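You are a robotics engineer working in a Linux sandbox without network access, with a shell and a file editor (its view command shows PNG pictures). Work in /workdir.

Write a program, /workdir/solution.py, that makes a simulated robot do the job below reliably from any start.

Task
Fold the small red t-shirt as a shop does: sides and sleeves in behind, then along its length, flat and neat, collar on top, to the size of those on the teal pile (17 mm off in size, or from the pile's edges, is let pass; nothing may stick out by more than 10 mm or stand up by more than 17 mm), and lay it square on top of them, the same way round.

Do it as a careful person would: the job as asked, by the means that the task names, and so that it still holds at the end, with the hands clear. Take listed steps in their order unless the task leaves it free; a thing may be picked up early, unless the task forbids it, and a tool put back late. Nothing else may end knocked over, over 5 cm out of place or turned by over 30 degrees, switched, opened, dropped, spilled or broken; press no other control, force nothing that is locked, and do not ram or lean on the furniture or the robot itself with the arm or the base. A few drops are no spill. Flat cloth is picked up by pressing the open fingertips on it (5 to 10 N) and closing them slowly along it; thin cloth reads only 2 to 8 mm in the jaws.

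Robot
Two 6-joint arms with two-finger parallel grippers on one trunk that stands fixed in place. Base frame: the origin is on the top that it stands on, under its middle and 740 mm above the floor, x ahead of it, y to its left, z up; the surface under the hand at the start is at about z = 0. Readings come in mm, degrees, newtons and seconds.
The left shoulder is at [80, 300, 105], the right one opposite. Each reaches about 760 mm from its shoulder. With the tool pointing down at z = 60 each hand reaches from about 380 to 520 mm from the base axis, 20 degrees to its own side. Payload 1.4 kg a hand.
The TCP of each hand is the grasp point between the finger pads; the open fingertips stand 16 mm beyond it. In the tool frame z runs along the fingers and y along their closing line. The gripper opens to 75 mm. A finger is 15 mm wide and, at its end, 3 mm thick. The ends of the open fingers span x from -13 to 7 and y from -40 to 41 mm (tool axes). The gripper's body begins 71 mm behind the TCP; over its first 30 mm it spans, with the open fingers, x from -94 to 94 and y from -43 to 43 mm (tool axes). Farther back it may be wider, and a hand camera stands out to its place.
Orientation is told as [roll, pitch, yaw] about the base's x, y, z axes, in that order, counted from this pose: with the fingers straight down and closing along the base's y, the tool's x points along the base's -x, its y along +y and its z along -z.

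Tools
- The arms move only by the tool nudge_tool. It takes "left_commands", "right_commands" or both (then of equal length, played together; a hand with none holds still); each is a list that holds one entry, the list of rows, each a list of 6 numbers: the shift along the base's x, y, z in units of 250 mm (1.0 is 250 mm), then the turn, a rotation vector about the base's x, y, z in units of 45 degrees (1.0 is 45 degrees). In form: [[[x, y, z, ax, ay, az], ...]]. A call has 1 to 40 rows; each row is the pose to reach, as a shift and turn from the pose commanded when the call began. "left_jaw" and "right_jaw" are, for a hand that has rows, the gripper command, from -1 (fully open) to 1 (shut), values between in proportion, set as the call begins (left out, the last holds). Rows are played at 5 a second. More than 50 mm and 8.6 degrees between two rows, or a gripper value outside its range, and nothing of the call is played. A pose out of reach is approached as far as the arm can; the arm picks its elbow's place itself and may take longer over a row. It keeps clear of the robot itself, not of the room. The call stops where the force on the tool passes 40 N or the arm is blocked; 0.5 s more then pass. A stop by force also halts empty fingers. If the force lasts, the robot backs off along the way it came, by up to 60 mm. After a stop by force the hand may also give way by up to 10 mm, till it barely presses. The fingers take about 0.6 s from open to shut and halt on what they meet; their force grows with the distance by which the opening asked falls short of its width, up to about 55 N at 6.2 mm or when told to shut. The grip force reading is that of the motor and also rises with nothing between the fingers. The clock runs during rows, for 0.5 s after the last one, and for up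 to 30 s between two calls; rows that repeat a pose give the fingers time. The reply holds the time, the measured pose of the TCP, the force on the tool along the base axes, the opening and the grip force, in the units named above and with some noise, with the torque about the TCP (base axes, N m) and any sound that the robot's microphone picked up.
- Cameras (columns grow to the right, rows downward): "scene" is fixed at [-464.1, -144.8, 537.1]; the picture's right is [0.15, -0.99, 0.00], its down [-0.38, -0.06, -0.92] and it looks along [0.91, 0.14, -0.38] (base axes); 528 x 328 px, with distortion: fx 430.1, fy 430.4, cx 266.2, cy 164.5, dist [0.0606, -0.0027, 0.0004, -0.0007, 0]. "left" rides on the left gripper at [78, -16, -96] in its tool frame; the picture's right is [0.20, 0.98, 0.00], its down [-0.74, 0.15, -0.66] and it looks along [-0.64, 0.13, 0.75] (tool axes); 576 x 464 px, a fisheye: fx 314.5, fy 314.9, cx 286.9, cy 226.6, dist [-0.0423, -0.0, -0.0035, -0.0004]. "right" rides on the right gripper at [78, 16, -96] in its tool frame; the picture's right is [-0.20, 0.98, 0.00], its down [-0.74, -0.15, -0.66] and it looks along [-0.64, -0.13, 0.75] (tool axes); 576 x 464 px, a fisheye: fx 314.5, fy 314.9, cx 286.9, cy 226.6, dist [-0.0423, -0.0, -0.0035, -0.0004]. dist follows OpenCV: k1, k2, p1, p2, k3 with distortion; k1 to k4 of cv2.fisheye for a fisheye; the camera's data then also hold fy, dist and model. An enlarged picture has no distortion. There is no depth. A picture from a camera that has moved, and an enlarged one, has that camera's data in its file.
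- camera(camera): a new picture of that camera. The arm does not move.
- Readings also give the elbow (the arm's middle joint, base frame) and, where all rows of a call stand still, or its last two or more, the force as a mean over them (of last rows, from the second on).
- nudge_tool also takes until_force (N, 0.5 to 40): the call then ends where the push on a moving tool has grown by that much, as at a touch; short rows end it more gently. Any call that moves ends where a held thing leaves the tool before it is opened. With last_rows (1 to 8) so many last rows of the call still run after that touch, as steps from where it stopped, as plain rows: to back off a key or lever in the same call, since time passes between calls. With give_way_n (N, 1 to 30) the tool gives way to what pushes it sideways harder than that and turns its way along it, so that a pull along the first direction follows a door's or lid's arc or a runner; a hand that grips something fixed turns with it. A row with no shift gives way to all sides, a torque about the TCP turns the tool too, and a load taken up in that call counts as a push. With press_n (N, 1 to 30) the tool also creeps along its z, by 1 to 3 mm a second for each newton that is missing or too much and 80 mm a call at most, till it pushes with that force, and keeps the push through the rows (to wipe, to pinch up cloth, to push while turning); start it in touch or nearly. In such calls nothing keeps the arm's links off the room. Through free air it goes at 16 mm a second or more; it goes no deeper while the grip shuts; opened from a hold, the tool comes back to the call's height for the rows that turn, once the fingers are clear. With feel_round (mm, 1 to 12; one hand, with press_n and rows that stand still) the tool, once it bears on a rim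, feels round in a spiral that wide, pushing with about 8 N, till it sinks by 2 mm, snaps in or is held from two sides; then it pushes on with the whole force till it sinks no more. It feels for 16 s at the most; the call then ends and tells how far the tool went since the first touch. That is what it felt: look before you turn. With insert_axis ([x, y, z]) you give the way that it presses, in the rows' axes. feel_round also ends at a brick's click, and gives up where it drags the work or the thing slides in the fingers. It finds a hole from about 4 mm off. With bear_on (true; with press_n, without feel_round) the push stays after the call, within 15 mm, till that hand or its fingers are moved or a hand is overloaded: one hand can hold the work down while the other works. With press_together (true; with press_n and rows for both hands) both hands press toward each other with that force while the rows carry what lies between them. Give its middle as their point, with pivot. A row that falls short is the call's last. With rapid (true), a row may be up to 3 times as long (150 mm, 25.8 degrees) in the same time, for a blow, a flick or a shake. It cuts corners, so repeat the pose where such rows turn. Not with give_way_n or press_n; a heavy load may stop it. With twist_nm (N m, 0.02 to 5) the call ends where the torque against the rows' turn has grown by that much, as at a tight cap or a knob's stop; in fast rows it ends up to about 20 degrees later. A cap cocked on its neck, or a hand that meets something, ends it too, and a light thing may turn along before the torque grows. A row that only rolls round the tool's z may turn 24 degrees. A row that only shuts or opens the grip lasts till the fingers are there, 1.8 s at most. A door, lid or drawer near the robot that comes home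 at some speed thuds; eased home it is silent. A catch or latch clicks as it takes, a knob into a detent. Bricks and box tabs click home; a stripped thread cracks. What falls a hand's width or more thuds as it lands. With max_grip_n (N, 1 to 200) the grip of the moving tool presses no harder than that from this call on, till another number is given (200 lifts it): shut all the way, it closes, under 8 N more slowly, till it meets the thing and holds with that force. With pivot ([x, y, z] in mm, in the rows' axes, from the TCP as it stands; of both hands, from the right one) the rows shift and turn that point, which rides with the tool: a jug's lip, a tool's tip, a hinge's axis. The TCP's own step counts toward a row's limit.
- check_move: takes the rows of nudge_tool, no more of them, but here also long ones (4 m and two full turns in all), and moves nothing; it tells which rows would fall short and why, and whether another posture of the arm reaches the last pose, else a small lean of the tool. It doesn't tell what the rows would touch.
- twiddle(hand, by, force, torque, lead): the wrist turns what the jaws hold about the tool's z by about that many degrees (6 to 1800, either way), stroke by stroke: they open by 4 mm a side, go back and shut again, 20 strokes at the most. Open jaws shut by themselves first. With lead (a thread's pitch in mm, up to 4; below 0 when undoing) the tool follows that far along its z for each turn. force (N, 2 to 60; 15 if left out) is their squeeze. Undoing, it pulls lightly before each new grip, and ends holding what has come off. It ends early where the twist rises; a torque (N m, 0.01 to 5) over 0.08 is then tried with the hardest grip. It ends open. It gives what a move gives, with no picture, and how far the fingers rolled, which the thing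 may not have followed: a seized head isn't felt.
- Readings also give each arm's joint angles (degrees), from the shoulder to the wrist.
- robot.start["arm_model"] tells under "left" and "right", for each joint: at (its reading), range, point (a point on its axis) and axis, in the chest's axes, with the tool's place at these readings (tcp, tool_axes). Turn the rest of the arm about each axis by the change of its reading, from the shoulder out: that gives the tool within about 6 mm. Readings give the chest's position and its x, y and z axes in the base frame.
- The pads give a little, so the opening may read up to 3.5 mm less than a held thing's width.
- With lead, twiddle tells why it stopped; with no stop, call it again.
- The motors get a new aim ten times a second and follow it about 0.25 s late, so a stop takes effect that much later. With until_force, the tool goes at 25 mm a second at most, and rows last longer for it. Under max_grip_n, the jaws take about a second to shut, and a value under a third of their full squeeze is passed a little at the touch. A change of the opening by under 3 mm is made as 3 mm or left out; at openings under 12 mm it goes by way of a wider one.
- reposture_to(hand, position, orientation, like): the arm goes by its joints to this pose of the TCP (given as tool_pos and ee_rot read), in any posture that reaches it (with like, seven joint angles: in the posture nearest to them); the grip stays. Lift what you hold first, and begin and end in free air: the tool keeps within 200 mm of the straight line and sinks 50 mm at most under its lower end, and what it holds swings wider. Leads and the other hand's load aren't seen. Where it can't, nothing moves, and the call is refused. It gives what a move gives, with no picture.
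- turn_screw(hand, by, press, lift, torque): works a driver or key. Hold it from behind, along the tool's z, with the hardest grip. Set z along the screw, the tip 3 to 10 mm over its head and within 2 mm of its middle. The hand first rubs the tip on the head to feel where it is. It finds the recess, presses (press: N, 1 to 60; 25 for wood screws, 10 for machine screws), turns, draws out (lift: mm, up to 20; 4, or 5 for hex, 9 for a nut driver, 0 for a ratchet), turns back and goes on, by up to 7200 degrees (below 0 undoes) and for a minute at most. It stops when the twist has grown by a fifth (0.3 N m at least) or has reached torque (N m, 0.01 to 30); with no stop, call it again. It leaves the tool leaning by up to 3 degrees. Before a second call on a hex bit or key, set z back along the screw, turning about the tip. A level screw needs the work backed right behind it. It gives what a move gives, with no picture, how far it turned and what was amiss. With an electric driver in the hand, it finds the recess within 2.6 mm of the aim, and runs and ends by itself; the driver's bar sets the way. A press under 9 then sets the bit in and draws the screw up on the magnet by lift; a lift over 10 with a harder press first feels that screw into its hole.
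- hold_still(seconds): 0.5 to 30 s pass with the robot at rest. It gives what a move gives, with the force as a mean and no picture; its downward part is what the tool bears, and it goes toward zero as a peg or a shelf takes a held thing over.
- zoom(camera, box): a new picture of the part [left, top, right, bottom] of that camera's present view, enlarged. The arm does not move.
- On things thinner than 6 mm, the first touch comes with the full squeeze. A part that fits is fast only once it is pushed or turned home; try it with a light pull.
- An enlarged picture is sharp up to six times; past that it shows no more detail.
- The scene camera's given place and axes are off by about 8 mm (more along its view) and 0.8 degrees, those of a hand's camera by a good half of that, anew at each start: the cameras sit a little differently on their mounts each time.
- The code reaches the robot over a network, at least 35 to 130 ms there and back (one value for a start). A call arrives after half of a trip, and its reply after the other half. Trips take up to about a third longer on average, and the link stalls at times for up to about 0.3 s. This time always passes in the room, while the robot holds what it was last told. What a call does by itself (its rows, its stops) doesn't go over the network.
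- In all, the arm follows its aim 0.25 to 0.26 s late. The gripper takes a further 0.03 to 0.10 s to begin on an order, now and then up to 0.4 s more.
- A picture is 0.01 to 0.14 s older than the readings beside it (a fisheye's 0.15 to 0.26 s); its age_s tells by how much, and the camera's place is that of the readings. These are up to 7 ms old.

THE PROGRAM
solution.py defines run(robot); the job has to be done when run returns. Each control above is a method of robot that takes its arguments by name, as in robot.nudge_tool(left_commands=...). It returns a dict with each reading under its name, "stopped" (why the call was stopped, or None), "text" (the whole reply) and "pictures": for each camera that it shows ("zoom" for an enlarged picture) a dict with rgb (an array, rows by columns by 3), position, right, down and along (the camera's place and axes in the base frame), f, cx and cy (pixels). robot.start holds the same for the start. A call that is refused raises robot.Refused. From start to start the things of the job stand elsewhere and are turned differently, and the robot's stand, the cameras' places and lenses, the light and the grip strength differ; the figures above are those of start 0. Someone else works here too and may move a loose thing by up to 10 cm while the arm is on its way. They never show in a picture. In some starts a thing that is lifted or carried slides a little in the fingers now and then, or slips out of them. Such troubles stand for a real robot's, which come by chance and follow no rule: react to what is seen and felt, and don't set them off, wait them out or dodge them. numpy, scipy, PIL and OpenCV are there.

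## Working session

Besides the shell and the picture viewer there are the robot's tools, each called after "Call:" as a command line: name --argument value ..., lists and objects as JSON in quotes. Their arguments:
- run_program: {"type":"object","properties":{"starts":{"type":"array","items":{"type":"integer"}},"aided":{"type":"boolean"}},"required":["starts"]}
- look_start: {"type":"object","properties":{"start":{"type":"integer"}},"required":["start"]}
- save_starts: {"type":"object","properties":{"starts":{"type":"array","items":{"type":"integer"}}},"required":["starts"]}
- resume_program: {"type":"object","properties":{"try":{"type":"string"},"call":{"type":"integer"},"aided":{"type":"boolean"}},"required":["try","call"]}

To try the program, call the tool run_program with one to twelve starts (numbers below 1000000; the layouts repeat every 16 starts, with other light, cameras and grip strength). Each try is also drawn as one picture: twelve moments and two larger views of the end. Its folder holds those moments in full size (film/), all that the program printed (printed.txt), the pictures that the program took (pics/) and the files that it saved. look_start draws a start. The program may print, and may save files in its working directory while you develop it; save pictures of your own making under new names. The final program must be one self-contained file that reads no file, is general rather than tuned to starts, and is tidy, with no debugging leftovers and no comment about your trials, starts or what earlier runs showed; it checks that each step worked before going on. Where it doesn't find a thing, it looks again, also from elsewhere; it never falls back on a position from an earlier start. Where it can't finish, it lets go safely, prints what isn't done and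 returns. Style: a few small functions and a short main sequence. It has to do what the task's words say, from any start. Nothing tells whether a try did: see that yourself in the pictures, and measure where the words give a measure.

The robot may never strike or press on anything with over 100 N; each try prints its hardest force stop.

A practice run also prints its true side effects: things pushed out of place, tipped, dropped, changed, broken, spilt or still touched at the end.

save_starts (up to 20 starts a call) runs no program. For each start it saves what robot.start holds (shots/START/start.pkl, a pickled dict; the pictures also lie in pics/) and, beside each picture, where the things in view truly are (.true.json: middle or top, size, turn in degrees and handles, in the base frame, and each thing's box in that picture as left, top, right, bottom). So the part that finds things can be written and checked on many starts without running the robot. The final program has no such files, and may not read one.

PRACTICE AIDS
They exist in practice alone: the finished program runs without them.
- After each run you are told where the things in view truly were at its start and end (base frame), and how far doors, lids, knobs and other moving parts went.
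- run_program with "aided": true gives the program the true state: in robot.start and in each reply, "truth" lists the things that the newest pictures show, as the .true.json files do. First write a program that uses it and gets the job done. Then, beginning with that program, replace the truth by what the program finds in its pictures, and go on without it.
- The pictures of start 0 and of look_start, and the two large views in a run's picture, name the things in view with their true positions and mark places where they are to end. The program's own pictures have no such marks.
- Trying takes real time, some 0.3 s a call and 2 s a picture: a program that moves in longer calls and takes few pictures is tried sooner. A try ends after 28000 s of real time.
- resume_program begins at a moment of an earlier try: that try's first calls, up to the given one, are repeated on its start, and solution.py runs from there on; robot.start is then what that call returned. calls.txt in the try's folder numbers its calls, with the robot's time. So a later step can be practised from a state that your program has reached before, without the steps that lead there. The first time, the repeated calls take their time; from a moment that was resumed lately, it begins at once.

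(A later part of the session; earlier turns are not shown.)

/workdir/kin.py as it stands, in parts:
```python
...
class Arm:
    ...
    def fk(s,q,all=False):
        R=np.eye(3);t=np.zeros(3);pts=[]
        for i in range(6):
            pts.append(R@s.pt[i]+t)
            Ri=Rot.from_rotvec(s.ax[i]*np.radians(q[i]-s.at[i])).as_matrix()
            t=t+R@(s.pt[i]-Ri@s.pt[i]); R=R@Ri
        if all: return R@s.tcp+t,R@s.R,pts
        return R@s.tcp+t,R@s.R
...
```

```bash
cd /workdir && python3 - <<'EOF'
from kin import *
np.set_printoptions(precision=2,suppress=True)
for st in (0,1,5):
  S=pickle.load(open(f'/workdir/shots/{st}/start.pkl','rb'))
  for side in ('left','right'):
    A=Arm(S,side)
    for q in ([0,0,90,0,90,0],):
        p,R,pts=A.fk(np.array(q,float),True)
        print(st,side,q,p,R.ravel(),'\n',np.array(pts).ravel())
A=Arm(S,'left')
for q in ([10,0,90,0,90,0],[0,10,90,0,90,0],[0,0,100,0,90,0],[0,0,90,10,90,0],[0,0,90,0,100,0],[0,0,90,0,90,10]):
  for side in ('left','right'):
    A=Arm(S,side);p,R=A.fk(np.array(q,float)); print(side,q,p,R.ravel())
for st in range(16):
  S=pickle.load(open(f'/workdir/shots/{st}/start.pkl','rb'))
  print(st,S['left_tool_pos'],S['right_tool_pos'],S['chest position'],S['arm_model']['left']['point'][0],[ (k,p['f'],p['rgb'].shape) for k,p in S['pictures'].items()],S['pictures']['scene']['position'])
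EOF
```

```text
0 left [0, 0, 90, 0, 90, 0] [565.04 299.92 385.22] [ 0.  0.  1.  0.  1. -0. -1.  0.  0.] 
 [ 59.8  299.9   64.2   79.8  299.85 105.1   79.74 299.87 369.08 324.75
 299.91 429.12 398.72 299.9  468.62 434.05 299.87 429.2 ]
0 right [0, 0, 90, 0, 90, 0] [ 565.06 -300.07  385.08] [-0.  0.  1.  0.  1.  0. -1.  0. -0.] 
 [  59.8  -300.1    64.2    79.8  -300.03  105.1    79.83 -300.08  369.11
  324.78 -300.1   429.09  398.74 -300.14  468.61  434.02 -300.1   429.15]
1 left [0, 0, 90, 0, 90, 0] [565.23 299.84 384.98] [-0.  0.  1.  0.  1. -0. -1. -0. -0.] 
 [ 60.   299.8   64.1   80.   299.74 105.    80.05 299.82 369.04 324.98
 299.78 428.99 398.93 299.75 468.54 434.29 299.81 429.03]
1 right [0, 0, 90, 0, 90, 0] [ 565.32 -300.2   384.94] [-0.  0.  1.  0.  1. -0. -1.  0. -0.] 
 [  60.   -300.2    64.1    80.   -300.15  105.     79.99 -300.19  369.01
  325.05 -300.23  428.96  399.05 -300.21  468.4   434.27 -300.22  428.93]
5 left [0, 0, 90, 0, 90, 0] [565.36 299.9  385.27] [ 0.  0.  1.  0.  1. -0. -1.  0.  0.] 
 [ 60.1  299.9   64.3   80.1  299.84 105.2   80.1  299.82 369.23 325.03
 299.88 429.25 398.99 299.85 468.78 434.34 299.9  429.26]
5 right [0, 0, 90, 0, 90, 0] [ 565.42 -300.13  385.2 ] [-0.  0.  1.  0.  1. -0. -1. -0. -0.] 
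 [  60.1  -300.1    64.3    80.1  -300.04  105.2    80.08 -300.06  369.25
  325.13 -300.06  429.23  399.17 -300.13  468.67  434.47 -300.16  429.22]
left [10, 0, 90, 0, 90, 0] [557.69 212.16 385.27] [ 0.    0.17  0.98  0.    0.98 -0.17 -1.    0.    0.  ]
right [10, 0, 90, 0, 90, 0] [ 557.75 -212.38  385.2 ] [-0.   -0.17  0.98 -0.    0.98  0.17 -1.   -0.   -0.  ]
left [0, 10, 90, 0, 90, 0] [606.62 299.9  296.75] [-0.17  0.    0.98  0.    1.   -0.   -0.98  0.   -0.17]
right [0, 10, 90, 0, 90, 0] [ 606.67 -300.14  296.67] [-0.17  0.    0.98  0.    1.   -0.   -0.98 -0.   -0.17]
left [0, 0, 100, 0, 90, 0] [560.78 299.9  300.76] [-0.17  0.    0.98  0.    1.   -0.   -0.98  0.   -0.17]
right [0, 0, 100, 0, 90, 0] [ 560.82 -300.13  300.68] [-0.17  0.    0.98  0.    1.   -0.   -0.98 -0.   -0.17]
left [0, 0, 90, 10, 90, 0] [554.07 299.9  344.2 ] [-0.17  0.    0.98  0.    1.   -0.   -0.98  0.   -0.17]
right [0, 0, 90, 10, 90, 0] [ 554.13 -300.13  344.14] [-0.17  0.    0.98  0.    1.   -0.   -0.98 -0.   -0.17]
left [0, 0, 90, 0, 100, 0] [562.83 328.79 385.27] [ 0.   -0.17  0.98  0.    0.98  0.17 -1.    0.    0.  ]
right [0, 0, 90, 0, 100, 0] [ 562.9 -329.   385.2] [-0.    0.17  0.98  0.    0.98 -0.17 -1.   -0.   -0.  ]
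left [0, 0, 90, 0, 90, 10] [565.36 292.26 385.93] [ 0.    0.    1.   -0.17  0.98 -0.   -0.98 -0.17  0.  ]
right [0, 0, 90, 0, 90, 10] [ 565.42 -292.49  385.88] [-0.    0.    1.    0.17  0.98 -0.   -0.98  0.17 -0.  ]
0 [397.7, 296.8, 119.2] [396.5, -296.9, 122.4] [-0.2, -0.1, 105.1] [60.0, 300.0, -40.9] [('scene', 430.1, (328, 528, 3)), ('right', 314.5, (464, 576, 3)), ('left', 314.5, (464, 576, 3))] [-464.1 -144.8  537.1]
1 [396.7, 296.7, 109.6] [397.6, -296.5, 121.8] [-0.0, -0.2, 105.0] [60.0, 300.0, -40.9] [('scene', 430.1, (328, 528, 3)), ('right', 314.5, (464, 576, 3)), ('left', 314.5, (464, 576, 3))] [ 228.5 -770.1  441.1]
2 [396.2, 296.5, 118.7] [393.0, -297.0, 124.1] [-0.1, -0.1, 105.1] [60.0, 300.0, -40.9] [('scene', 430.1, (328, 528, 3)), ('right', 314.5, (464, 576, 3)), ('left', 314.5, (464, 576, 3))] [996.5 184.8 385. ]
3 [396.9, 296.5, 116.3] [397.1, -296.9, 121.7] [0.0, 0.0, 105.0] [60.0, 300.0, -40.9] [('scene', 430.1, (328, 528, 3)), ('right', 314.5, (464, 576, 3)), ('left', 314.5, (464, 576, 3))] [1015.8 -158.8  328. ]
4 [397.3, 296.4, 116.7] [396.5, -296.9, 122.2] [0.0, 0.1, 105.0] [60.0, 300.0, -40.9] [('scene', 430.1, (328, 528, 3)), ('right', 314.5, (464, 576, 3)), ('left', 314.5, (464, 576, 3))] [970.8 231.5 442.5]
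5 [396.6, 296.6, 115.9] [396.4, -296.8, 122.0] [0.1, -0.1, 105.2] [60.0, 300.0, -40.9] [('scene', 430.1, (328, 528, 3)), ('right', 314.5, (464, 576, 3)), ('left', 314.5, (464, 576, 3))] [1026.1   60.5  337.4]
6 [397.5, 297.0, 125.4] [394.5, -296.5, 126.3] [0.2, -0.1, 104.9] [60.0, 300.0, -40.9] [('scene', 430.1, (328, 528, 3)), ('right', 314.5, (464, 576, 3)), ('left', 314.5, (464, 576, 3))] [970.3 264.4 386.4]
7 [397.0, 296.5, 116.3] [396.7, -297.0, 121.7] [-0.0, -0.1, 105.2] [60.0, 300.0, -40.9] [('scene', 430.1, (328, 528, 3)), ('right', 314.5, (464, 576, 3)), ('left', 314.5, (464, 576, 3))] [1009.8  -92.9  403.8]
8 [396.8, 296.6, 126.5] [399.3, -296.4, 127.1] [-0.0, -0.1, 105.0] [60.0, 300.0, -40.9] [('scene', 430.1, (328, 528, 3)), ('right', 314.5, (464, 576, 3)), ('left', 314.5, (464, 576, 3))] [938.8 360.7 345.7]
9 [396.7, 296.2, 116.7] [396.9, -296.7, 121.9] [-0.2, -0.2, 105.1] [60.0, 300.0, -40.9] [('scene', 430.1, (328, 528, 3)), ('right', 314.5, (464, 576, 3)), ('left', 314.5, (464, 576, 3))] [985.3 121.3 473.8]
10 [397.9, 296.5, 116.6] [397.5, -297.0, 122.1] [-0.1, -0.1, 105.0] [60.0, 300.0, -40.9] [('scene', 430.1, (328, 528, 3)), ('right', 314.5, (464, 576, 3)), ('left', 314.5, (464, 576, 3))] [1345.8  260.1  381.3]
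11 [396.5, 296.9, 115.5] [398.3, -297.2, 121.5] [-0.1, 0.1, 104.9] [60.0, 300.0, -40.9] [('scene', 430.1, (328, 528, 3)), ('right', 314.5, (464, 576, 3)), ('left', 314.5, (464, 576, 3))] [1284.7 -332.2  556.9]
12 [398.3, 296.6, 108.3] [394.9, -296.9, 122.6] [0.0, 0.1, 105.0] [60.0, 300.0, -40.9] [('scene', 430.1, (328, 528, 3)), ('right', 314.5, (464, 576, 3)), ('left', 314.5, (464, 576, 3))] [1013.7  -83.2  405.7]
13 [397.0, 297.0, 125.2] [398.8, -296.9, 127.6] [0.1, -0.0, 105.0] [60.0, 300.0, -40.9] [('scene', 430.1, (328, 528, 3)), ('right', 314.5, (464, 576, 3)), ('left', 314.5, (464, 576, 3))] [1301.4  155.5  610.5]
14 [397.6, 296.3, 106.3] [397.8, -296.8, 123.5] [-0.0, 0.0, 105.3] [60.0, 300.0, -40.9] [('scene', 430.1, (328, 528, 3)), ('right', 314.5, (464, 576, 3)), ('left', 314.5, (464, 576, 3))] [1008.3  -60.7  435.4]
15 [397.4, 296.5, 107.7] [396.8, -296.8, 121.8] [-0.1, -0.2, 105.0] [60.0, 300.0, -40.9] [('scene', 430.1, (328, 528, 3)), ('right', 314.5, (464, 576, 3)), ('left', 314.5, (464, 576, 3))] [989.6 247.4 354.3]
```

```bash
cd /workdir && cat > k2.py <<'EOF'
import numpy as np
from scipy.spatial.transform import Rotation as Rot
DOWN=np.diag([-1.,1.,-1.])
SIDE={'left':1.,'right':-1.}
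LIM=np.array([[-148,173],[-88,118],[2,175],[-88,88],[2,178],[-118,118]],float)
def ori(roll,pitch,yaw):
    return Rot.from_euler('xyz',[roll,pitch,yaw],degrees=True).as_matrix()@DOWN
def rpy(R):
    return Rot.from_matrix(R@DOWN).as_euler('xyz',degrees=True)
def rx(a): c,s=np.cos(a),np.sin(a); return np.array([[1,0,0],[0,c,-s],[0,s,c]])
def ry(a): c,s=np.cos(a),np.sin(a); return np.array([[c,0,s],[0,1,0],[-s,0,c]])
def rz(a): c,s=np.cos(a),np.sin(a); return np.array([[c,-s,0],[s,c,0],[0,0,1]])
FWD=np.array([[0,0,1.],[0,1,0],[-1,0,0]])
def fk(hand,q,allp=False):
    s=SIDE[hand]; a=np.radians(q)
    R=rz(-s*a[0]); p=np.array([60,s*300,105.])+R@[20,0,0]; pts=[p]
    R=R@ry(a[1]); p=p+R@[0,0,264]; pts.append(p)
    R=R@ry(a[2]-np.pi/2); p=p+R@[245,0,60]; pts.append(p)
    R=R@ry(a[3]); p=p+R@[74,0,0]; pts.append(p)
    R=R@rz(s*(a[4]-np.pi/2))@rx(-s*a[5])@FWD
    p=p+R@[44,0,166.3]
    return (p,R,pts) if allp else (p,R)
def ik(hand,p,R):
    s=SIDE[hand]
    w=np.asarray(p,float)-R@[44,0,166.3]-[60,s*300,105]
    az=np.arctan2(w[1],w[0]); M=rz(-az)@R@FWD.T; d=M[:,0]
    pitch=np.arctan2(-d[2],d[0]); yaw=np.arcsin(np.clip(d[1],-1,1))
    N=rz(-yaw)@ry(-pitch)@M; roll=np.arctan2(N[2,1],N[1,1])
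    u=np.hypot(w[0],w[1])-20-74*np.cos(pitch); v=w[2]+74*np.sin(pitch)
    L=np.hypot(u,v); F=np.hypot(245,60)
    if L>264+F-.5 or L<15: return None
    sh=np.arctan2(u,v)-np.arccos((264**2+L*L-F*F)/(2*264*L))
    el=np.pi-np.arccos((264**2+F*F-L*L)/(2*264*F))+np.arctan2(60,245)
    return np.degrees([-s*az,sh,el,pitch-sh-el+np.pi/2,s*yaw+np.pi/2,-s*roll])
def margin(hand,p,R):
    q=ik(hand,p,R)
    return -99. if q is None else float(min((q-LIM[:,0]).min(),(LIM[:,1]-q).min()))
CAMP={'left':np.array([78,-16,-96.]),'right':np.array([78,16,-96.])}
CAMR={'left':np.array([[.2,.98,0],[-.74,.15,-.66],[-.64,.13,.75]]).T,'right':np.array([[-.2,.98,0],[-.74,-.15,-.66],[-.64,-.13,.75]]).T}
if __name__=='__main__':
    import kin
    rng=np.random.default_rng(0)
    for h in SIDE:
        A=kin.Arm(kin.S,h)
        for i in range(4):
            q=np.array([0,25,90,0,90,0])+rng.uniform(-50,50,6)
            p,R=fk(h,q);p2,R2=A.fk(q)
            print(np.round(p-p2,1),np.abs(R-R2).max().round(4),np.round(ik(h,p,R)-q,3))
EOF
python3 k2.py
cat > t1.py <<'EOF'
from k2 import *
# best look poses: camera high, with a table patch inside the free part of the picture
from scipy.optimize import differential_evolution
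def proj(h,q,P):
    p,R=fk(h,q); c=p+R@CAMP[h]; C=R@CAMR[h]
    X=(P-c)@C; r=np.hypot(X[:,0],X[:,1]); th=np.arctan2(r,X[:,2]); td=th*(1-.0423*th**2)
    return np.c_[287+314*td*X[:,0]/r,227+314*td*X[:,1]/r],c,C
for h,ctr,half in (('left',(320,190),(230,260)),('right',(320,190),(230,260)),('left',(300,520),(170,170)),('right',(330,-170),(150,150))):
    P=np.array([[ctr[0]+a*half[0],ctr[1]+b*half[1],0] for a in(-1,0,1) for b in (-1,0,1)],float)
    def f(q):
        uv,c,C=proj(h,q,P)
        pen=np.maximum(0,30-uv[:,0]).sum()+np.maximum(0,uv[:,0]-546).sum()+np.maximum(0,10-uv[:,1]).sum()+np.maximum(0,uv[:,1]-170).sum()
        d=P-c; el=np.arcsin(-d[:,2]/np.linalg.norm(d,axis=1))
        return pen*.3-np.degrees(el.min())+max(0,150-fk(h,q)[0][2])
    r=differential_evolution(f,[(-80,80),(-60,80),(8,170),(-84,84),(15,165),(-114,114)],seed=0,maxiter=120,popsize=15,tol=1e-3)
    uv,c,C=proj(h,r.x,P);p,R=fk(h,r.x)
    print(h,ctr,r.x.round(),r.fun,'cam',c.round(),C[:,2].round(2),'tcp',p.round(),rpy(R).round(),uv.round().tolist())
EOF
time python3 t1.py
```

```text
[ 0.3  0.1 -0.1] 0.0001 [-0. -0.  0. -0.  0.  0.]
[ 0.1  0.1 -0.1] 0.0001 [ 0. -0.  0. -0.  0.  0.]
[ 0.3  0.  -0.2] 0.0001 [ 0.  0.  0. -0.  0.  0.]
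[ 0.4  0.1 -0.2] 0.0001 [ 0.  0. -0.  0.  0.  0.]
[ 0.2  0.1 -0.1] 0.0001 [-0.  0.  0.  0.  0. -0.]
[ 0.2  0.1 -0.1] 0.0 [ 0. -0.  0.  0.  0.  0.]
[ 0.2  0.1 -0.1] 0.0001 [-0.  0. -0.  0.  0. -0.]
[ 0.3  0.1 -0.1] 0.0001 [ 0.  0. -0.  0.  0. -0.]
left (320, 190) [ 25. -60. 118.  84.  91.  -1.] 21.42453767559843 cam [ 18. 304. 228.] [ 0.93 -0.28 -0.2 ] tcp [134. 268. 200.] [  1. -38. -25.] [[30.0, 43.0], [199.0, -58.0], [546.0, -54.0], [130.0, 119.0], [284.0, 96.0], [493.0, 102.0], [198.0, 170.0], [318.0, 168.0], [456.0, 173.0]]
right (320, 190) [ 10. -14.  77.  84.  66. -57.] -21.954122877384453 cam [ 244. -325.  336.] [ 0.51  0.84 -0.17] tcp [ 309. -221.  312.] [-20. -35.  81.] [[545.0, 10.0], [528.0, 116.0], [511.0, 170.0], [378.0, 10.0], [416.0, 113.0], [429.0, 167.0], [235.0, 45.0], [309.0, 120.0], [349.0, 167.0]]
left (300, 520) [ 18. -12.  88.  84. 121.  65.] -26.6381868327169 cam [249. 171. 283.] [ 0.53  0.81 -0.24] tcp [315. 272. 250.] [ -7. -36.  54.] [[546.0, 10.0], [536.0, 111.0], [521.0, 170.0], [391.0, 10.0], [423.0, 109.0], [436.0, 167.0], [254.0, 42.0], [315.0, 117.0], [351.0, 167.0]]
right (330, -170) [-23. -10.  81.  84.  63. -91.] -30.650656634393425 cam [ 265. -471.  321.] [ 0.6   0.74 -0.29] tcp [ 341. -380.  281.] [-28. -24.  80.] [[545.0, 10.0], [546.0, 111.0], [537.0, 177.0], [415.0, 10.0], [444.0, 106.0], [457.0, 170.0], [299.0, 33.0], [348.0, 110.0], [378.0, 167.0]]
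real	0m22.072s
user	0m23.224s
sys	0m0.133s
```

```bash
cd /workdir && sed -n '1,/^CAMR/p' k2.py > base0.py && cat base0.py - > solution.py <<'EOF'
import time, pickle
def run(robot):
    st=robot.start; log=[st]
    cur={'r':st}
    def pose(h):
        r=cur['r']; return np.array(r[h+'_tool_pos']),ori(*r[h+'_ee_rot'])
    def move(goals):
        n=1;D={}
        for h,(p,R) in goals.items():
            p0,R0=pose(h); d=np.array(p,float)-p0; w=Rot.from_matrix(R@R0.T).as_rotvec(degrees=True)
            D[h]=(d,w); n=max(n,int(np.ceil(np.linalg.norm(d)/40)),int(np.ceil(np.linalg.norm(w)/8)))
        kw={h+'_commands':[[list(np.r_[d/250,w/45]*(i+1)/n) for i in range(n)]] for h,(d,w) in D.items()}
        t=time.time(); r=robot.nudge_tool(**kw); cur['r']=r
        print('move',n,round(time.time()-t,2),list(r.keys()) if len(log)<2 else '',list(r['pictures'].keys()) if 'pictures' in r else None); print(r['text'][:900] if len(log)<3 else (r['time'],r['stopped'],r['left_tool_pos'],r['left_ee_rot'],r['right_tool_pos'],r['right_ee_rot']))
        return r
    def shot():
        for h in ('left','right'):
            t=time.time(); r=robot.camera(camera=h); print('cam',round(time.time()-t,2),r['time'],list(r['pictures'].keys()))
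            log.append({k:(v if k!='pictures' else {a:dict(b) for a,b in v.items()}) for k,v in r.items()})
    seq=[((250,330,150),(0,-5,0),(250,-300,170),(0,-12,0)),
         ((220,500,150),(0,-5,20),(200,-160,200),(0,-20,0)),
         ((330,520,150),(0,-5,20),(300,-160,200),(0,-20,0)),
         ((250,330,150),(0,-5,60),(330,-330,180),(0,-15,60)),
         ((250,150,150),(0,-5,0),(330,-330,300),(-20,-35,80)),
         ((170,260,200),(0,-25,-30),(200,-300,200),(0,-25,30))]
    for a,b,c,d in seq:
        move({'left':(a,ori(*b)),'right':(c,ori(*d))}); shot()
    t=time.time(); r=robot.zoom(camera='scene',box=[0,100,528,328]); print('zoom',time.time()-t,{k:(v if k!='rgb' else v.shape) for k,v in r['pictures']['zoom'].items()})
    t=time.time(); r=robot.zoom(camera='left',box=[0,0,576,300]); print('zoom',time.time()-t,{k:(v if k!='rgb' else v.shape) for k,v in r['pictures']['zoom'].items()})
    t=time.time(); r=robot.zoom(camera='left',box=[200,0,400,160]); print('zoom',time.time()-t,{k:(v if k!='rgb' else v.shape) for k,v in r['pictures']['zoom'].items()})
    print(r['text'])
    pickle.dump(log,open('log.pkl','wb'))
    import os; print(os.getcwd(), os.listdir('.'), os.cpu_count())
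EOF
```

```text
(no output)
```

Call:
run_program --starts '[0]' --aided true

```text
start 0: the program crashed; ended at 2 s after 2 calls; force stops 0; side effects: none; picture: runs/003_start0/film.png
truly, at the start (base frame, mm): small red t-shirt middle [280.0, -151.0, 43.0], its own corners (two of the hem, then the upper outer ends) [[295.0, -118.0, 8.0], [293.0, -178.0, 7.0], [319.0, -238.0, 7.0], [232.0, -107.0, 7.0]], the middle of its top edge [279.0, -184.0, 59.0], 17% lying open; shallow washing basket middle [285.0, -160.0, 28.0], turned 98.0 degrees; folded teal t-shirt middle [255.0, 566.0, 31.0], turned 121.0 degrees; folded teal t-shirt middle [253.0, 577.0, 10.0], turned 118.0 degrees
truly, at the end (base frame, mm): small red t-shirt middle [280.0, -151.0, 43.0], its own corners (two of the hem, then the upper outer ends) [[295.0, -118.0, 8.0], [293.0, -178.0, 7.0], [319.0, -238.0, 7.0], [232.0, -107.0, 7.0]], the middle of its top edge [279.0, -184.0, 59.0], 17% lying open; shallow washing basket middle [285.0, -160.0, 28.0], turned 98.0 degrees; folded teal t-shirt middle [255.0, 566.0, 31.0], turned 121.0 degrees; folded teal t-shirt middle [253.0, 577.0, 10.0], turned 118.0 degrees
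move 4 1.22 ['stopped', 'text', 'time', 'left_tool_pos', 'left_ee_rot', 'left_force', 'left_moment', 'left_width', 'left_grip_force', 'left_joint angles', 'left_elbow', 'right_tool_pos', 'right_ee_rot', 'right_force', 'right_moment', 'right_width', 'right_grip_force', 'right_joint angles', 'right_elbow', "left joints allow a turn about the tool's z of", "right joints allow a turn about the tool's z of", 'chest position', 'chest axes', 'truth', 'pictures'] []
time: 1.4
left_tool_pos: [250.2, 331.2, 150.0]
left_ee_rot: [0.1, -4.8, 0.1]
left_force: [1.9, -0.6, 0.9]
left_moment: [0.04, -0.01, 0.05]
left_width: 75.1
left_grip_force: 0.0
left_joint angles: [-8.0, -11.8, 0.0, 108.8, 78.3, 89.4, -7.9]
left_elbow: [26.1, 294.9, 363.1]
right_tool_pos: [252.7, -299.9, 169.2]
right_ee_rot: [0.0, -12.5, -0.1]
right_force: [1.4, 0.7, 2.2]
right_moment: [-0.02, -0.06, 0.03]
right_width: 75.1
right_grip_force: 0.0
right_joint angles: [-0.1, -18.1, 0.0, 108.7, 76.9, 90.0, 0.0]
right_elbow: [-1.9, -300.0, 355.9]
left joints allow a turn about the tool's z of: [120.0, -140.0]
right joints allow a turn about the tool's z of: [130.0, -130.0]
chest position: [-0.2, -0.1, 105.1]
chest axes: [[1.0, 0.0, 0.0], [0.0, 1.0, 0.0], [0.0, 0.0, 1.0]]
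Traceback (most recent call last):
  File "solution.py", line 66, in run
    move({'left':(a,ori(*b)),'right':(c,ori(*d))}); shot()
                                                    ~~~~^^
  File "solution.py", line 57, in shot
    t=time.time(); r=robot.camera(camera=h); print('cam',round(time.time()-t,2),r['time'],list(r['pictures'].keys()))
                                                                                ~^^^^^^^^
KeyError: 'time'
```

```bash
cd /workdir; ls -R runs | head -80
```

```text
runs:
002_start1
003_start0

runs/002_start1:
pics

runs/002_start1/pics:
000_left.json
000_left.png
000_right.json
000_right.png
000_scene.json
000_scene.png

runs/003_start0:
calls.txt
film
film.png
pics
printed.txt
solution.py

runs/003_start0/film:
00_0s.png
01_0s.png
02_0s.png
03_0s.png
04_0s.png
05_0s.png
06_2s.png
07_2s.png
08_2s.png
09_2s.png
10_2s.png
11_2s.png

runs/003_start0/pics:
000_left.json
000_left.png
000_right.json
000_right.png
000_scene.json
000_scene.png
002_left.json
002_left.png
```

```bash
cd /workdir && python3 - <<'EOF'
s=open('solution.py').read()
s=s.replace("r['time'],list(r['pictures'].keys()))\n","list(r.keys()),r['text'][:200])\n            r={**cur['r'],**r}\n")
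open('solution.py','w').write(s)
EOF
```

```text
(no output)
```

Call:
run_program --starts '[0]' --aided true

```text
start 0: the program ran to its end; ended at 12 s after 21 calls; force stops 0; side effects: none; picture: runs/004_start0/film.png
truly, at the start (base frame, mm): small red t-shirt middle [280.0, -151.0, 43.0], its own corners (two of the hem, then the upper outer ends) [[295.0, -118.0, 8.0], [293.0, -178.0, 7.0], [319.0, -238.0, 7.0], [232.0, -107.0, 7.0]], the middle of its top edge [279.0, -184.0, 59.0], 17% lying open; shallow washing basket middle [285.0, -160.0, 28.0], turned 98.0 degrees; folded teal t-shirt middle [255.0, 566.0, 31.0], turned 121.0 degrees; folded teal t-shirt middle [253.0, 577.0, 10.0], turned 118.0 degrees
truly, at the end (base frame, mm): small red t-shirt middle [280.0, -151.0, 43.0], its own corners (two of the hem, then the upper outer ends) [[295.0, -118.0, 8.0], [293.0, -178.0, 7.0], [319.0, -238.0, 7.0], [232.0, -107.0, 7.0]], the middle of its top edge [279.0, -184.0, 59.0], 17% lying open; shallow washing basket middle [285.0, -160.0, 28.0], turned 98.0 degrees; folded teal t-shirt middle [255.0, 566.0, 31.0], turned 121.0 degrees; folded teal t-shirt middle [253.0, 577.0, 10.0], turned 118.0 degrees
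0.0, -140.0]
right joints allow a turn about the tool's z of: [130.0, -130.0]
chest position: [-0.2, -0.1, 105.1]
chest axes: [[1.0, 0.0, 0.0], [0.0, 1.0, 0.0], [0.0, 0.0, 1.0]]
cam 2.33 ['stopped', 'text', 'taken', 'truth', 'pictures'] taken
cam 2.27 ['stopped', 'text', 'taken', 'truth', 'pictures'] taken
move 5 2.09  []
(3.2, None, [219.4, 499.4, 147.5], [0.1, -4.6, 20.2], [197.7, -159.6, 198.4], [0.1, -19.5, 0.4])
cam 2.11 ['stopped', 'text', 'taken', 'truth', 'pictures'] taken
cam 2.18 ['stopped', 'text', 'taken', 'truth', 'pictures'] taken
move 3 1.44  []
(4.8, None, [330.5, 518.9, 153.8], [-0.2, -5.4, 20.0], [298.8, -163.0, 203.8], [-0.4, -20.0, -0.2])
cam 1.96 ['stopped', 'text', 'taken', 'truth', 'pictures'] taken
cam 2.02 ['stopped', 'text', 'taken', 'truth', 'pictures'] taken
move 8 3.06  []
(7.5, None, [247.9, 332.4, 148.6], [0.0, -4.8, 59.6], [329.8, -324.3, 179.6], [0.0, -15.2, 60.0])
cam 2.22 ['stopped', 'text', 'taken', 'truth', 'pictures'] taken
cam 1.96 ['stopped', 'text', 'taken', 'truth', 'pictures'] taken
move 8 1.51  []
(9.3, None, [249.9, 218.8, 148.0], [-0.1, -4.8, 23.0], [333.2, -330.4, 233.4], [-8.3, -25.5, 68.4])
cam 2.04 ['stopped', 'text', 'taken', 'truth', 'pictures'] taken
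cam 1.95 ['stopped', 'text', 'taken', 'truth', 'pictures'] taken
move 8 1.71  []
(11.7, None, [172.2, 257.3, 200.6], [0.3, -25.1, -30.5], [200.2, -301.2, 205.5], [-0.6, -25.7, 30.3])
cam 2.92 ['stopped', 'text', 'taken', 'truth', 'pictures'] taken
cam 1.98 ['stopped', 'text', 'taken', 'truth', 'pictures'] taken
zoom 0.9807367324829102 {'position': array([-464.1, -144.8,  537.1]), 'right': array([ 0.1507, -0.9886,  0.    ]), 'down': array([-0.3795, -0.0579, -0.9234]), 'along': array([ 0.9128,  0.1392, -0.3839]), 'f': 439.7, 'cx': 265.7, 'cy': 161.8, 'age_s': 0.04, 'rgb': (328, 528, 3)}
zoom 1.9337971210479736 {'position': array([ 67.9, 299.6, 255.2]), 'right': array([ 0.3372,  0.9379, -0.0812]), 'down': array([ 0.4098, -0.0686,  0.9096]), 'along': array([ 0.8476, -0.34  , -0.4074]), 'f': 134.3, 'cx': 287.8, 'cy': 287.8, 'age_s': 0.179, 'rgb': (576, 576, 3)}
zoom 1.3992524147033691 {'position': array([ 67.9, 299.6, 255.2]), 'right': array([ 0.3372,  0.9379, -0.0812]), 'down': array([ 0.4098, -0.0686,  0.9096]), 'along': array([ 0.8476, -0.34  , -0.4074]), 'f': 676.1, 'cx': 245.7, 'cy': 690.9, 'age_s': 0.188, 'rgb': (576, 576, 3)}
2.15 times; it has an f, cx and cy of its own
/workdir/runs/004_start0 ['.link', 'solution.py', 'printed.txt', 'pics', 'log.pkl'] 2
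```

```bash
cd /workdir; ls runs/004*/ runs/004*/pics; cat runs/004*/calls.txt
```

```text
runs/004_start0/:
calls.txt
film
film.png
log.pkl
pics
printed.txt
solution.py

runs/004_start0/pics:
000_left.json
000_left.png
000_right.json
000_right.png
000_scene.json
000_scene.png
002_left.json
002_left.png
003_right.json
003_right.png
005_left.json
005_left.png
006_right.json
006_right.png
008_left.json
008_left.png
009_right.json
009_right.png
012_left.json
012_left.png
013_right.json
013_right.png
015_left.json
015_left.png
016_right.json
016_right.png
019_left.json
019_left.png
020_right.json
020_right.png
021_zoom.json
021_zoom.png
022_zoom.json
022_zoom.png
023_zoom.json
023_zoom.png
1 1.4 s nudge_tool
2 1.5 s camera
3 1.6 s camera
4 3.2 s nudge_tool
5 3.3 s camera
6 3.4 s camera
7 4.8 s nudge_tool
8 5.0 s camera
9 5.1 s camera
10 7.5 s nudge_tool
11 7.6 s camera
12 7.7 s camera
13 9.3 s nudge_tool
14 9.4 s camera
15 9.5 s camera
16 11.7 s nudge_tool
17 11.8 s camera
18 11.9 s camera
19 12.0 s zoom
20 12.1 s zoom
21 12.2 s zoom
```

```bash
cd /workdir && cat > mont.py <<'EOF'
import sys
from PIL import Image, ImageDraw
def mont(files,out,cols=3,scale=1.):
    ims=[Image.open(f).convert('RGB') for f in files]
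    ims=[i.resize((int(i.width*scale),int(i.height*scale)),Image.LANCZOS) for i in ims]
    w=max(i.width for i in ims);h=max(i.height for i in ims)
    W=Image.new('RGB',(w*cols,h*((len(ims)+cols-1)//cols)))
    for j,im in enumerate(ims):
        ImageDraw.Draw(im).text((3,3),'/'.join(files[j].split('/')[-3:]).replace('pics/',''),fill=(255,255,0))
        W.paste(im,(w*(j%cols),h*(j//cols)))
    W.save(out)
if __name__=='__main__':
    mont(sys.argv[4:],sys.argv[1],int(sys.argv[2]),float(sys.argv[3]))
EOF
python3 mont.py v/a.png 3 1 runs/004*/pics/0{02,05,08,12,15,19}_left.png; python3 mont.py v/b.png 3 1 runs/004*/pics/0{03,06,09,13,16,20}_right.png; cat runs/004*/printed.txt | head -5; python3 - <<'EOF'
import pickle
L=pickle.load(open('/workdir/runs/004_start0/log.pkl','rb'))
print(L[9]['text']); print(L[9]['truth'])
EOF
```

```text
move 4 1.28 ['stopped', 'text', 'time', 'left_tool_pos', 'left_ee_rot', 'left_force', 'left_moment', 'left_width', 'left_grip_force', 'left_joint angles', 'left_elbow', 'right_tool_pos', 'right_ee_rot', 'right_force', 'right_moment', 'right_width', 'right_grip_force', 'right_joint angles', 'right_elbow', "left joints allow a turn about the tool's z of", "right joints allow a turn about the tool's z of", 'chest position', 'chest axes', 'truth', 'pictures'] []
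time: 1.4
left_tool_pos: [250.1, 330.7, 150.6]
left_ee_rot: [0.1, -5.1, 0.1]
left_force: [1.7, -0.5, 0.9]
taken
[{'name': 'small red t-shirt', 'centre': [280.0, -151.0, 43.0], 'corners': [[189.0, -126.0, 51.0], [305.0, -254.0, 27.0], [376.0, -178.0, 11.0], [294.0, -60.0, 26.0]], 'top_z': 129.0, 'own_corners': [[295.0, -118.0, 8.0], [293.0, -178.0, 7.0], [319.0, -238.0, 7.0], [232.0, -107.0, 7.0]], 'lies_open': 0.17, 'neck': [279.0, -184.0, 59.0]}, {'name': 'shallow washing basket', 'centre': [285.0, -160.0, 28.0], 'size': [235.0, 215.0, 55.0], 'yaw': 98.0, 'tilt': 0, 'foot_top_z': [0.0, 55.0]}, {'name': 'folded teal t-shirt', 'centre': [255.0, 566.0, 31.0], 'size': [189.0, 229.0, 21.0], 'yaw': 121.0, 'tilt': 0, 'foot_top_z': [21.0, 42.0]}, {'name': 'folded teal t-shirt', 'centre': [253.0, 577.0, 10.0], 'size': [189.0, 229.0, 21.0], 'yaw': 118.0, 'tilt': 0, 'foot_top_z': [-2.0, 22.0]}]
```

View /workdir/v/a.png

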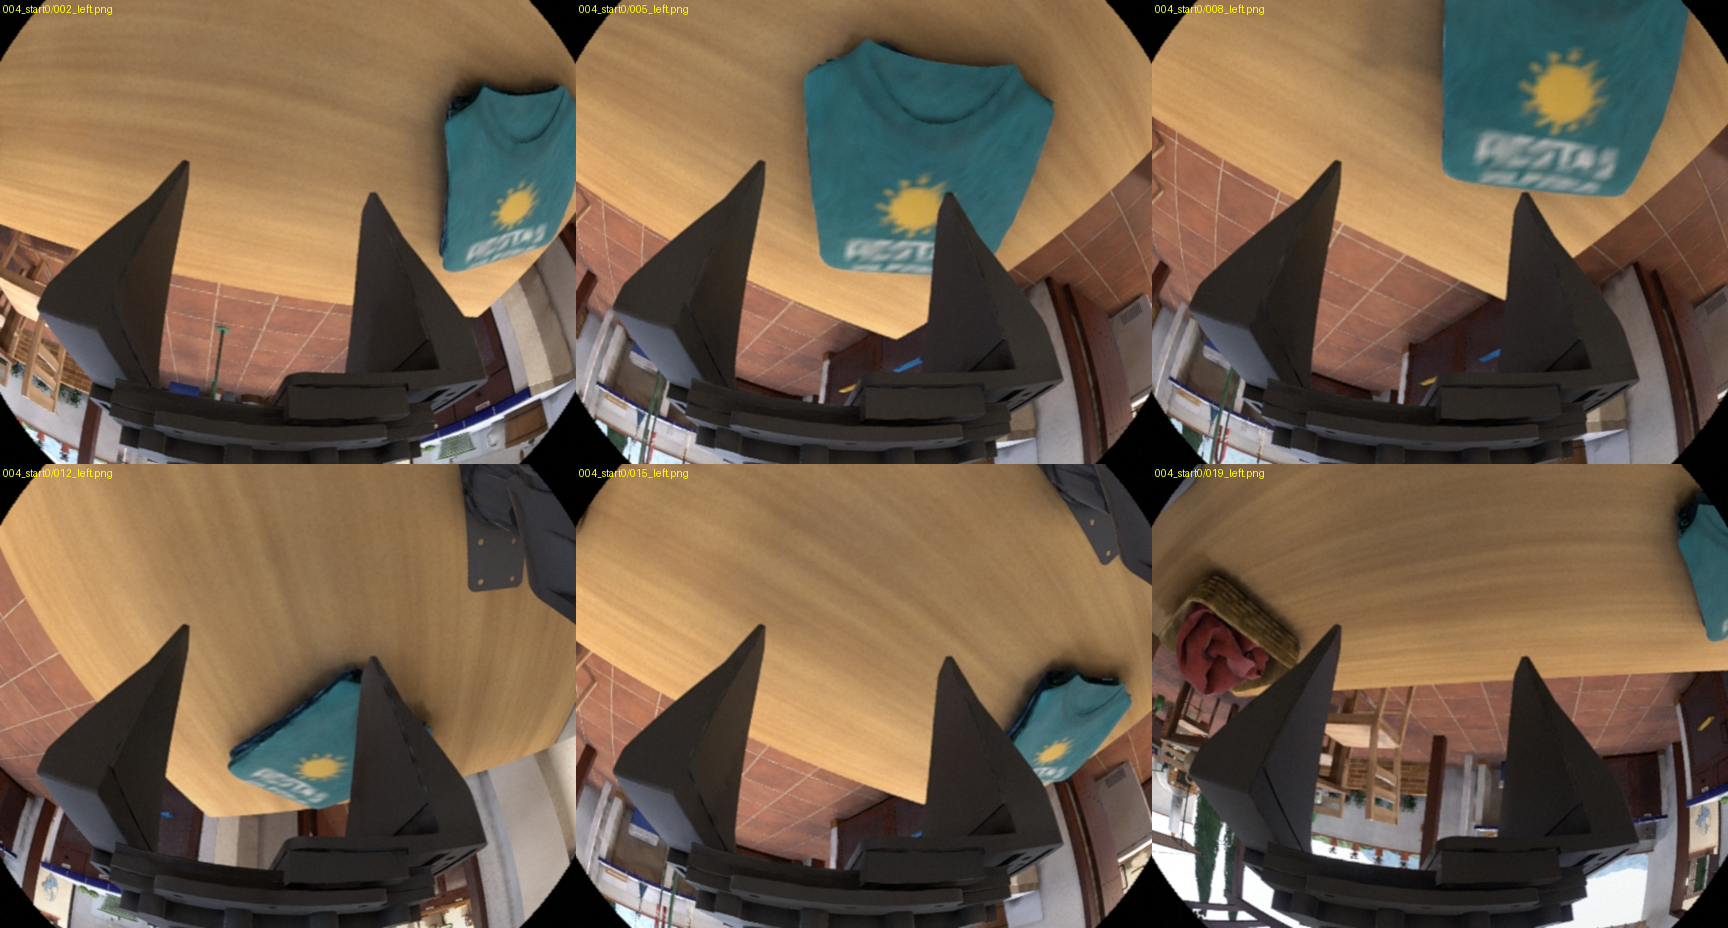

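View /workdir/v/b.png

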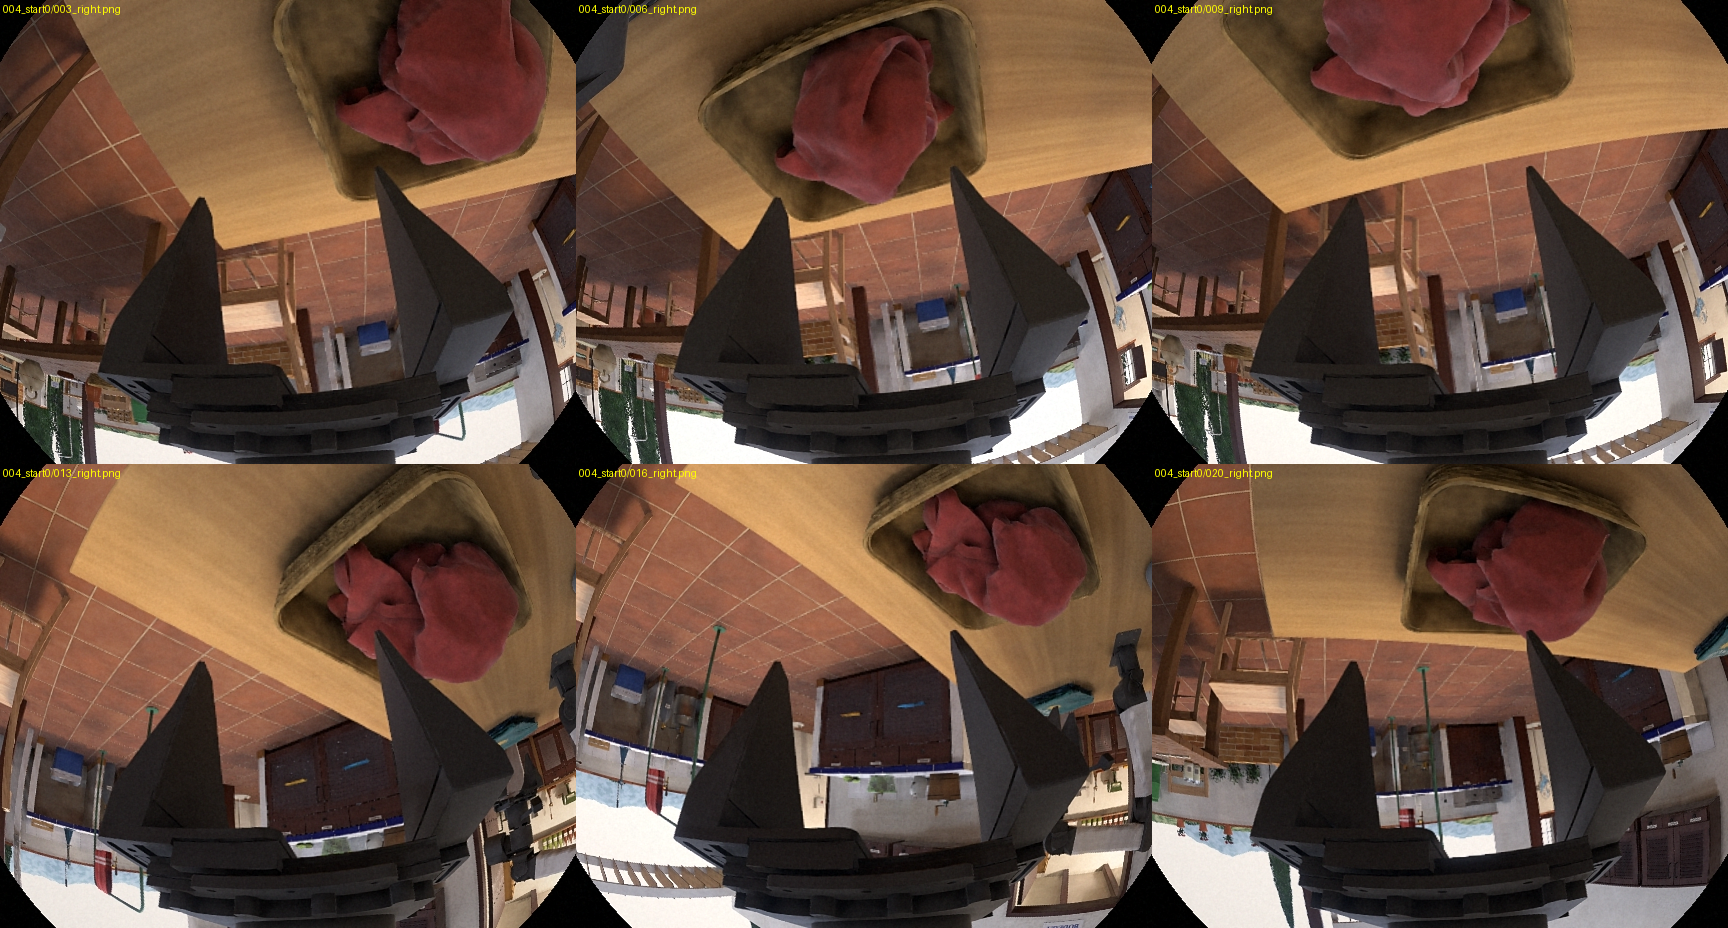

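View /workdir/runs/004_start0/film.png

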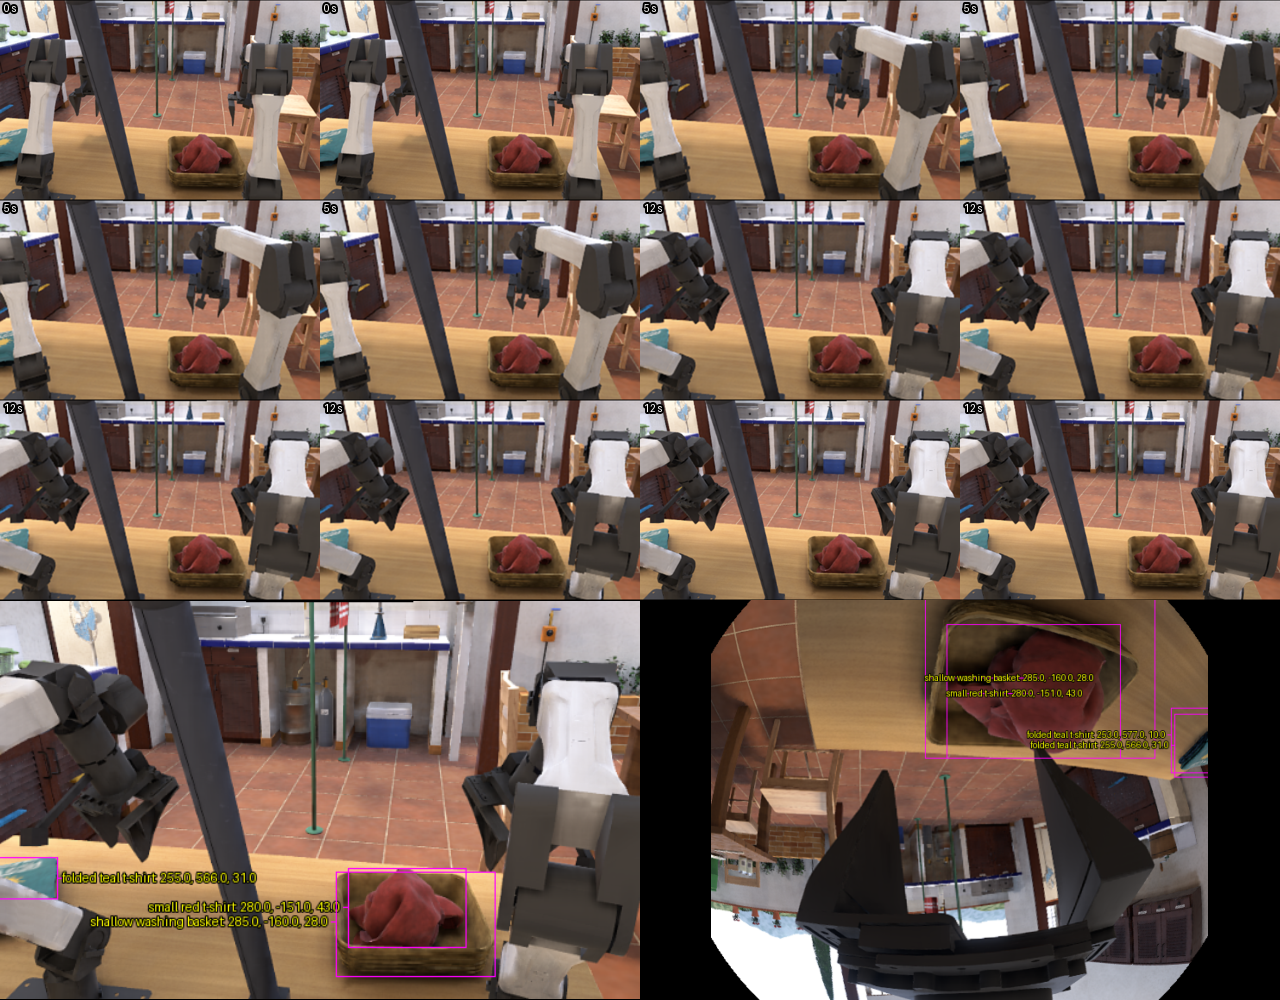

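```bash
cd /workdir && cat > dev.py <<'EOF'
import time, pickle
class Bot:
    def __init__(s,robot):
        s.robot=robot; s.r=dict(robot.start); s.log=[]; s.t0=time.time()
    def pose(s,h):
        return np.array(s.r[h+'_tool_pos']),ori(*s.r[h+'_ee_rot'])
    def call(s,name,**kw):
        t=time.time(); t0=s.r.get('time',0); r=getattr(s.robot,name)(**kw); s.r={**s.r,**r}
        if 'time' in r:
            print(f"{name} t={r['time']} real {time.time()-t:.1f} stop={r['stopped']}", *[f"| {h[0]} {r[h+'_tool_pos']} {r[h+'_ee_rot']} F{r[h+'_force']} w{r[h+'_width']} g{r[h+'_grip_force']}" for h in SIDE if h+'_commands' in kw or kw.get('hand')==h])
        return r
    def path(s,paths,step=40,turn=8,hold=0,**kw):
        """paths: hand -> list of (p,R) way points, all of equal length"""
        start={h:s.pose(h) for h in paths}; prev=dict(start); rows={h:[] for h in paths}
        for k in range(len(next(iter(paths.values())))):
            n=1; D={}
            for h in paths:
                p,R=paths[h][k]; p=prev[h][0] if p is None else np.array(p,float); R=prev[h][1] if R is None else R
                d=p-prev[h][0]; w=Rot.from_matrix(R@prev[h][1].T).as_rotvec()
                D[h]=(d,w); n=max(n,int(np.ceil(np.linalg.norm(d)/step)),int(np.ceil(np.degrees(np.linalg.norm(w))/turn)))
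            for h,(d,w) in D.items():
                for i in range(1,n+1):
                    p=prev[h][0]+d*i/n; R=Rot.from_rotvec(w*i/n).as_matrix()@prev[h][1]
                    rows[h].append((p,R))
                prev[h]=(p,R)
        for h in rows: rows[h]+=rows[h][-1:]*hold
        N=len(next(iter(rows.values())))
        for a in range(0,N,40):
            cm={h+'_commands':[[[float(v) for v in np.r_[(p-start[h][0])/250,Rot.from_matrix(R@start[h][1].T).as_rotvec(degrees=True)/45]] for p,R in rows[h][a:a+40]]] for h in rows}
            r=s.call('nudge_tool',**cm,**kw)
            start={h:rows[h][a:a+40][-1] for h in rows}
            if r['stopped']: break
        return r
    def go(s,h,p=None,R=None,**kw): return s.path({h:[(p,R)]},**kw)
    def both(s,l,r,**kw): return s.path({'left':[l],'right':[r]},**kw)
    def jaw(s,h,v,n=3,**kw): return s.call('nudge_tool',**{h+'_commands':[[[0]*6]*n],h+'_jaw':v},**kw)
    def shot(s,*cams):
        for c in cams:
            r=s.call('camera',camera=c)
            s.log.append({**{k:v for k,v in s.r.items() if k!='pictures'},'cam':c,'pic':dict(r['pictures'][c])})
        s.truth()
        pickle.dump(s.log,open('log.pkl','wb'))
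        return s.log[-1]['pic']
    def truth(s):
        for t in s.r.get('truth',[]):
            if 'red' in t['name']: print('   truth',t); return t
EOF
cat base0.py dev.py - > solution.py <<'EOF'
def run(robot):
    b=Bot(robot)
    b.both(((330,420,150),ori(0,-5,-60)),((270,-200,190),ori(0,-15,30)))
    b.go('right',(275,-150,160),ori(0,-5,30))
    b.go('right',(275,-150,85),ori(0,0,30),step=20)
    b.jaw('right',1,n=5)
    b.shot('right')
    b.path({'right':[((300,-140,200),ori(0,-25,30)),((340,-100,350),ori(0,-65,35)),((350,-50,500),ori(0,-90,40))]},step=30)
    b.shot('left','right','scene')
    b.go('right',(330,150,500),ori(0,-90,55),step=30)
    b.go('left',(330,500,250),ori(0,-45,-60))
    b.shot('left','right','scene')
EOF
```

```text
(no output)
```

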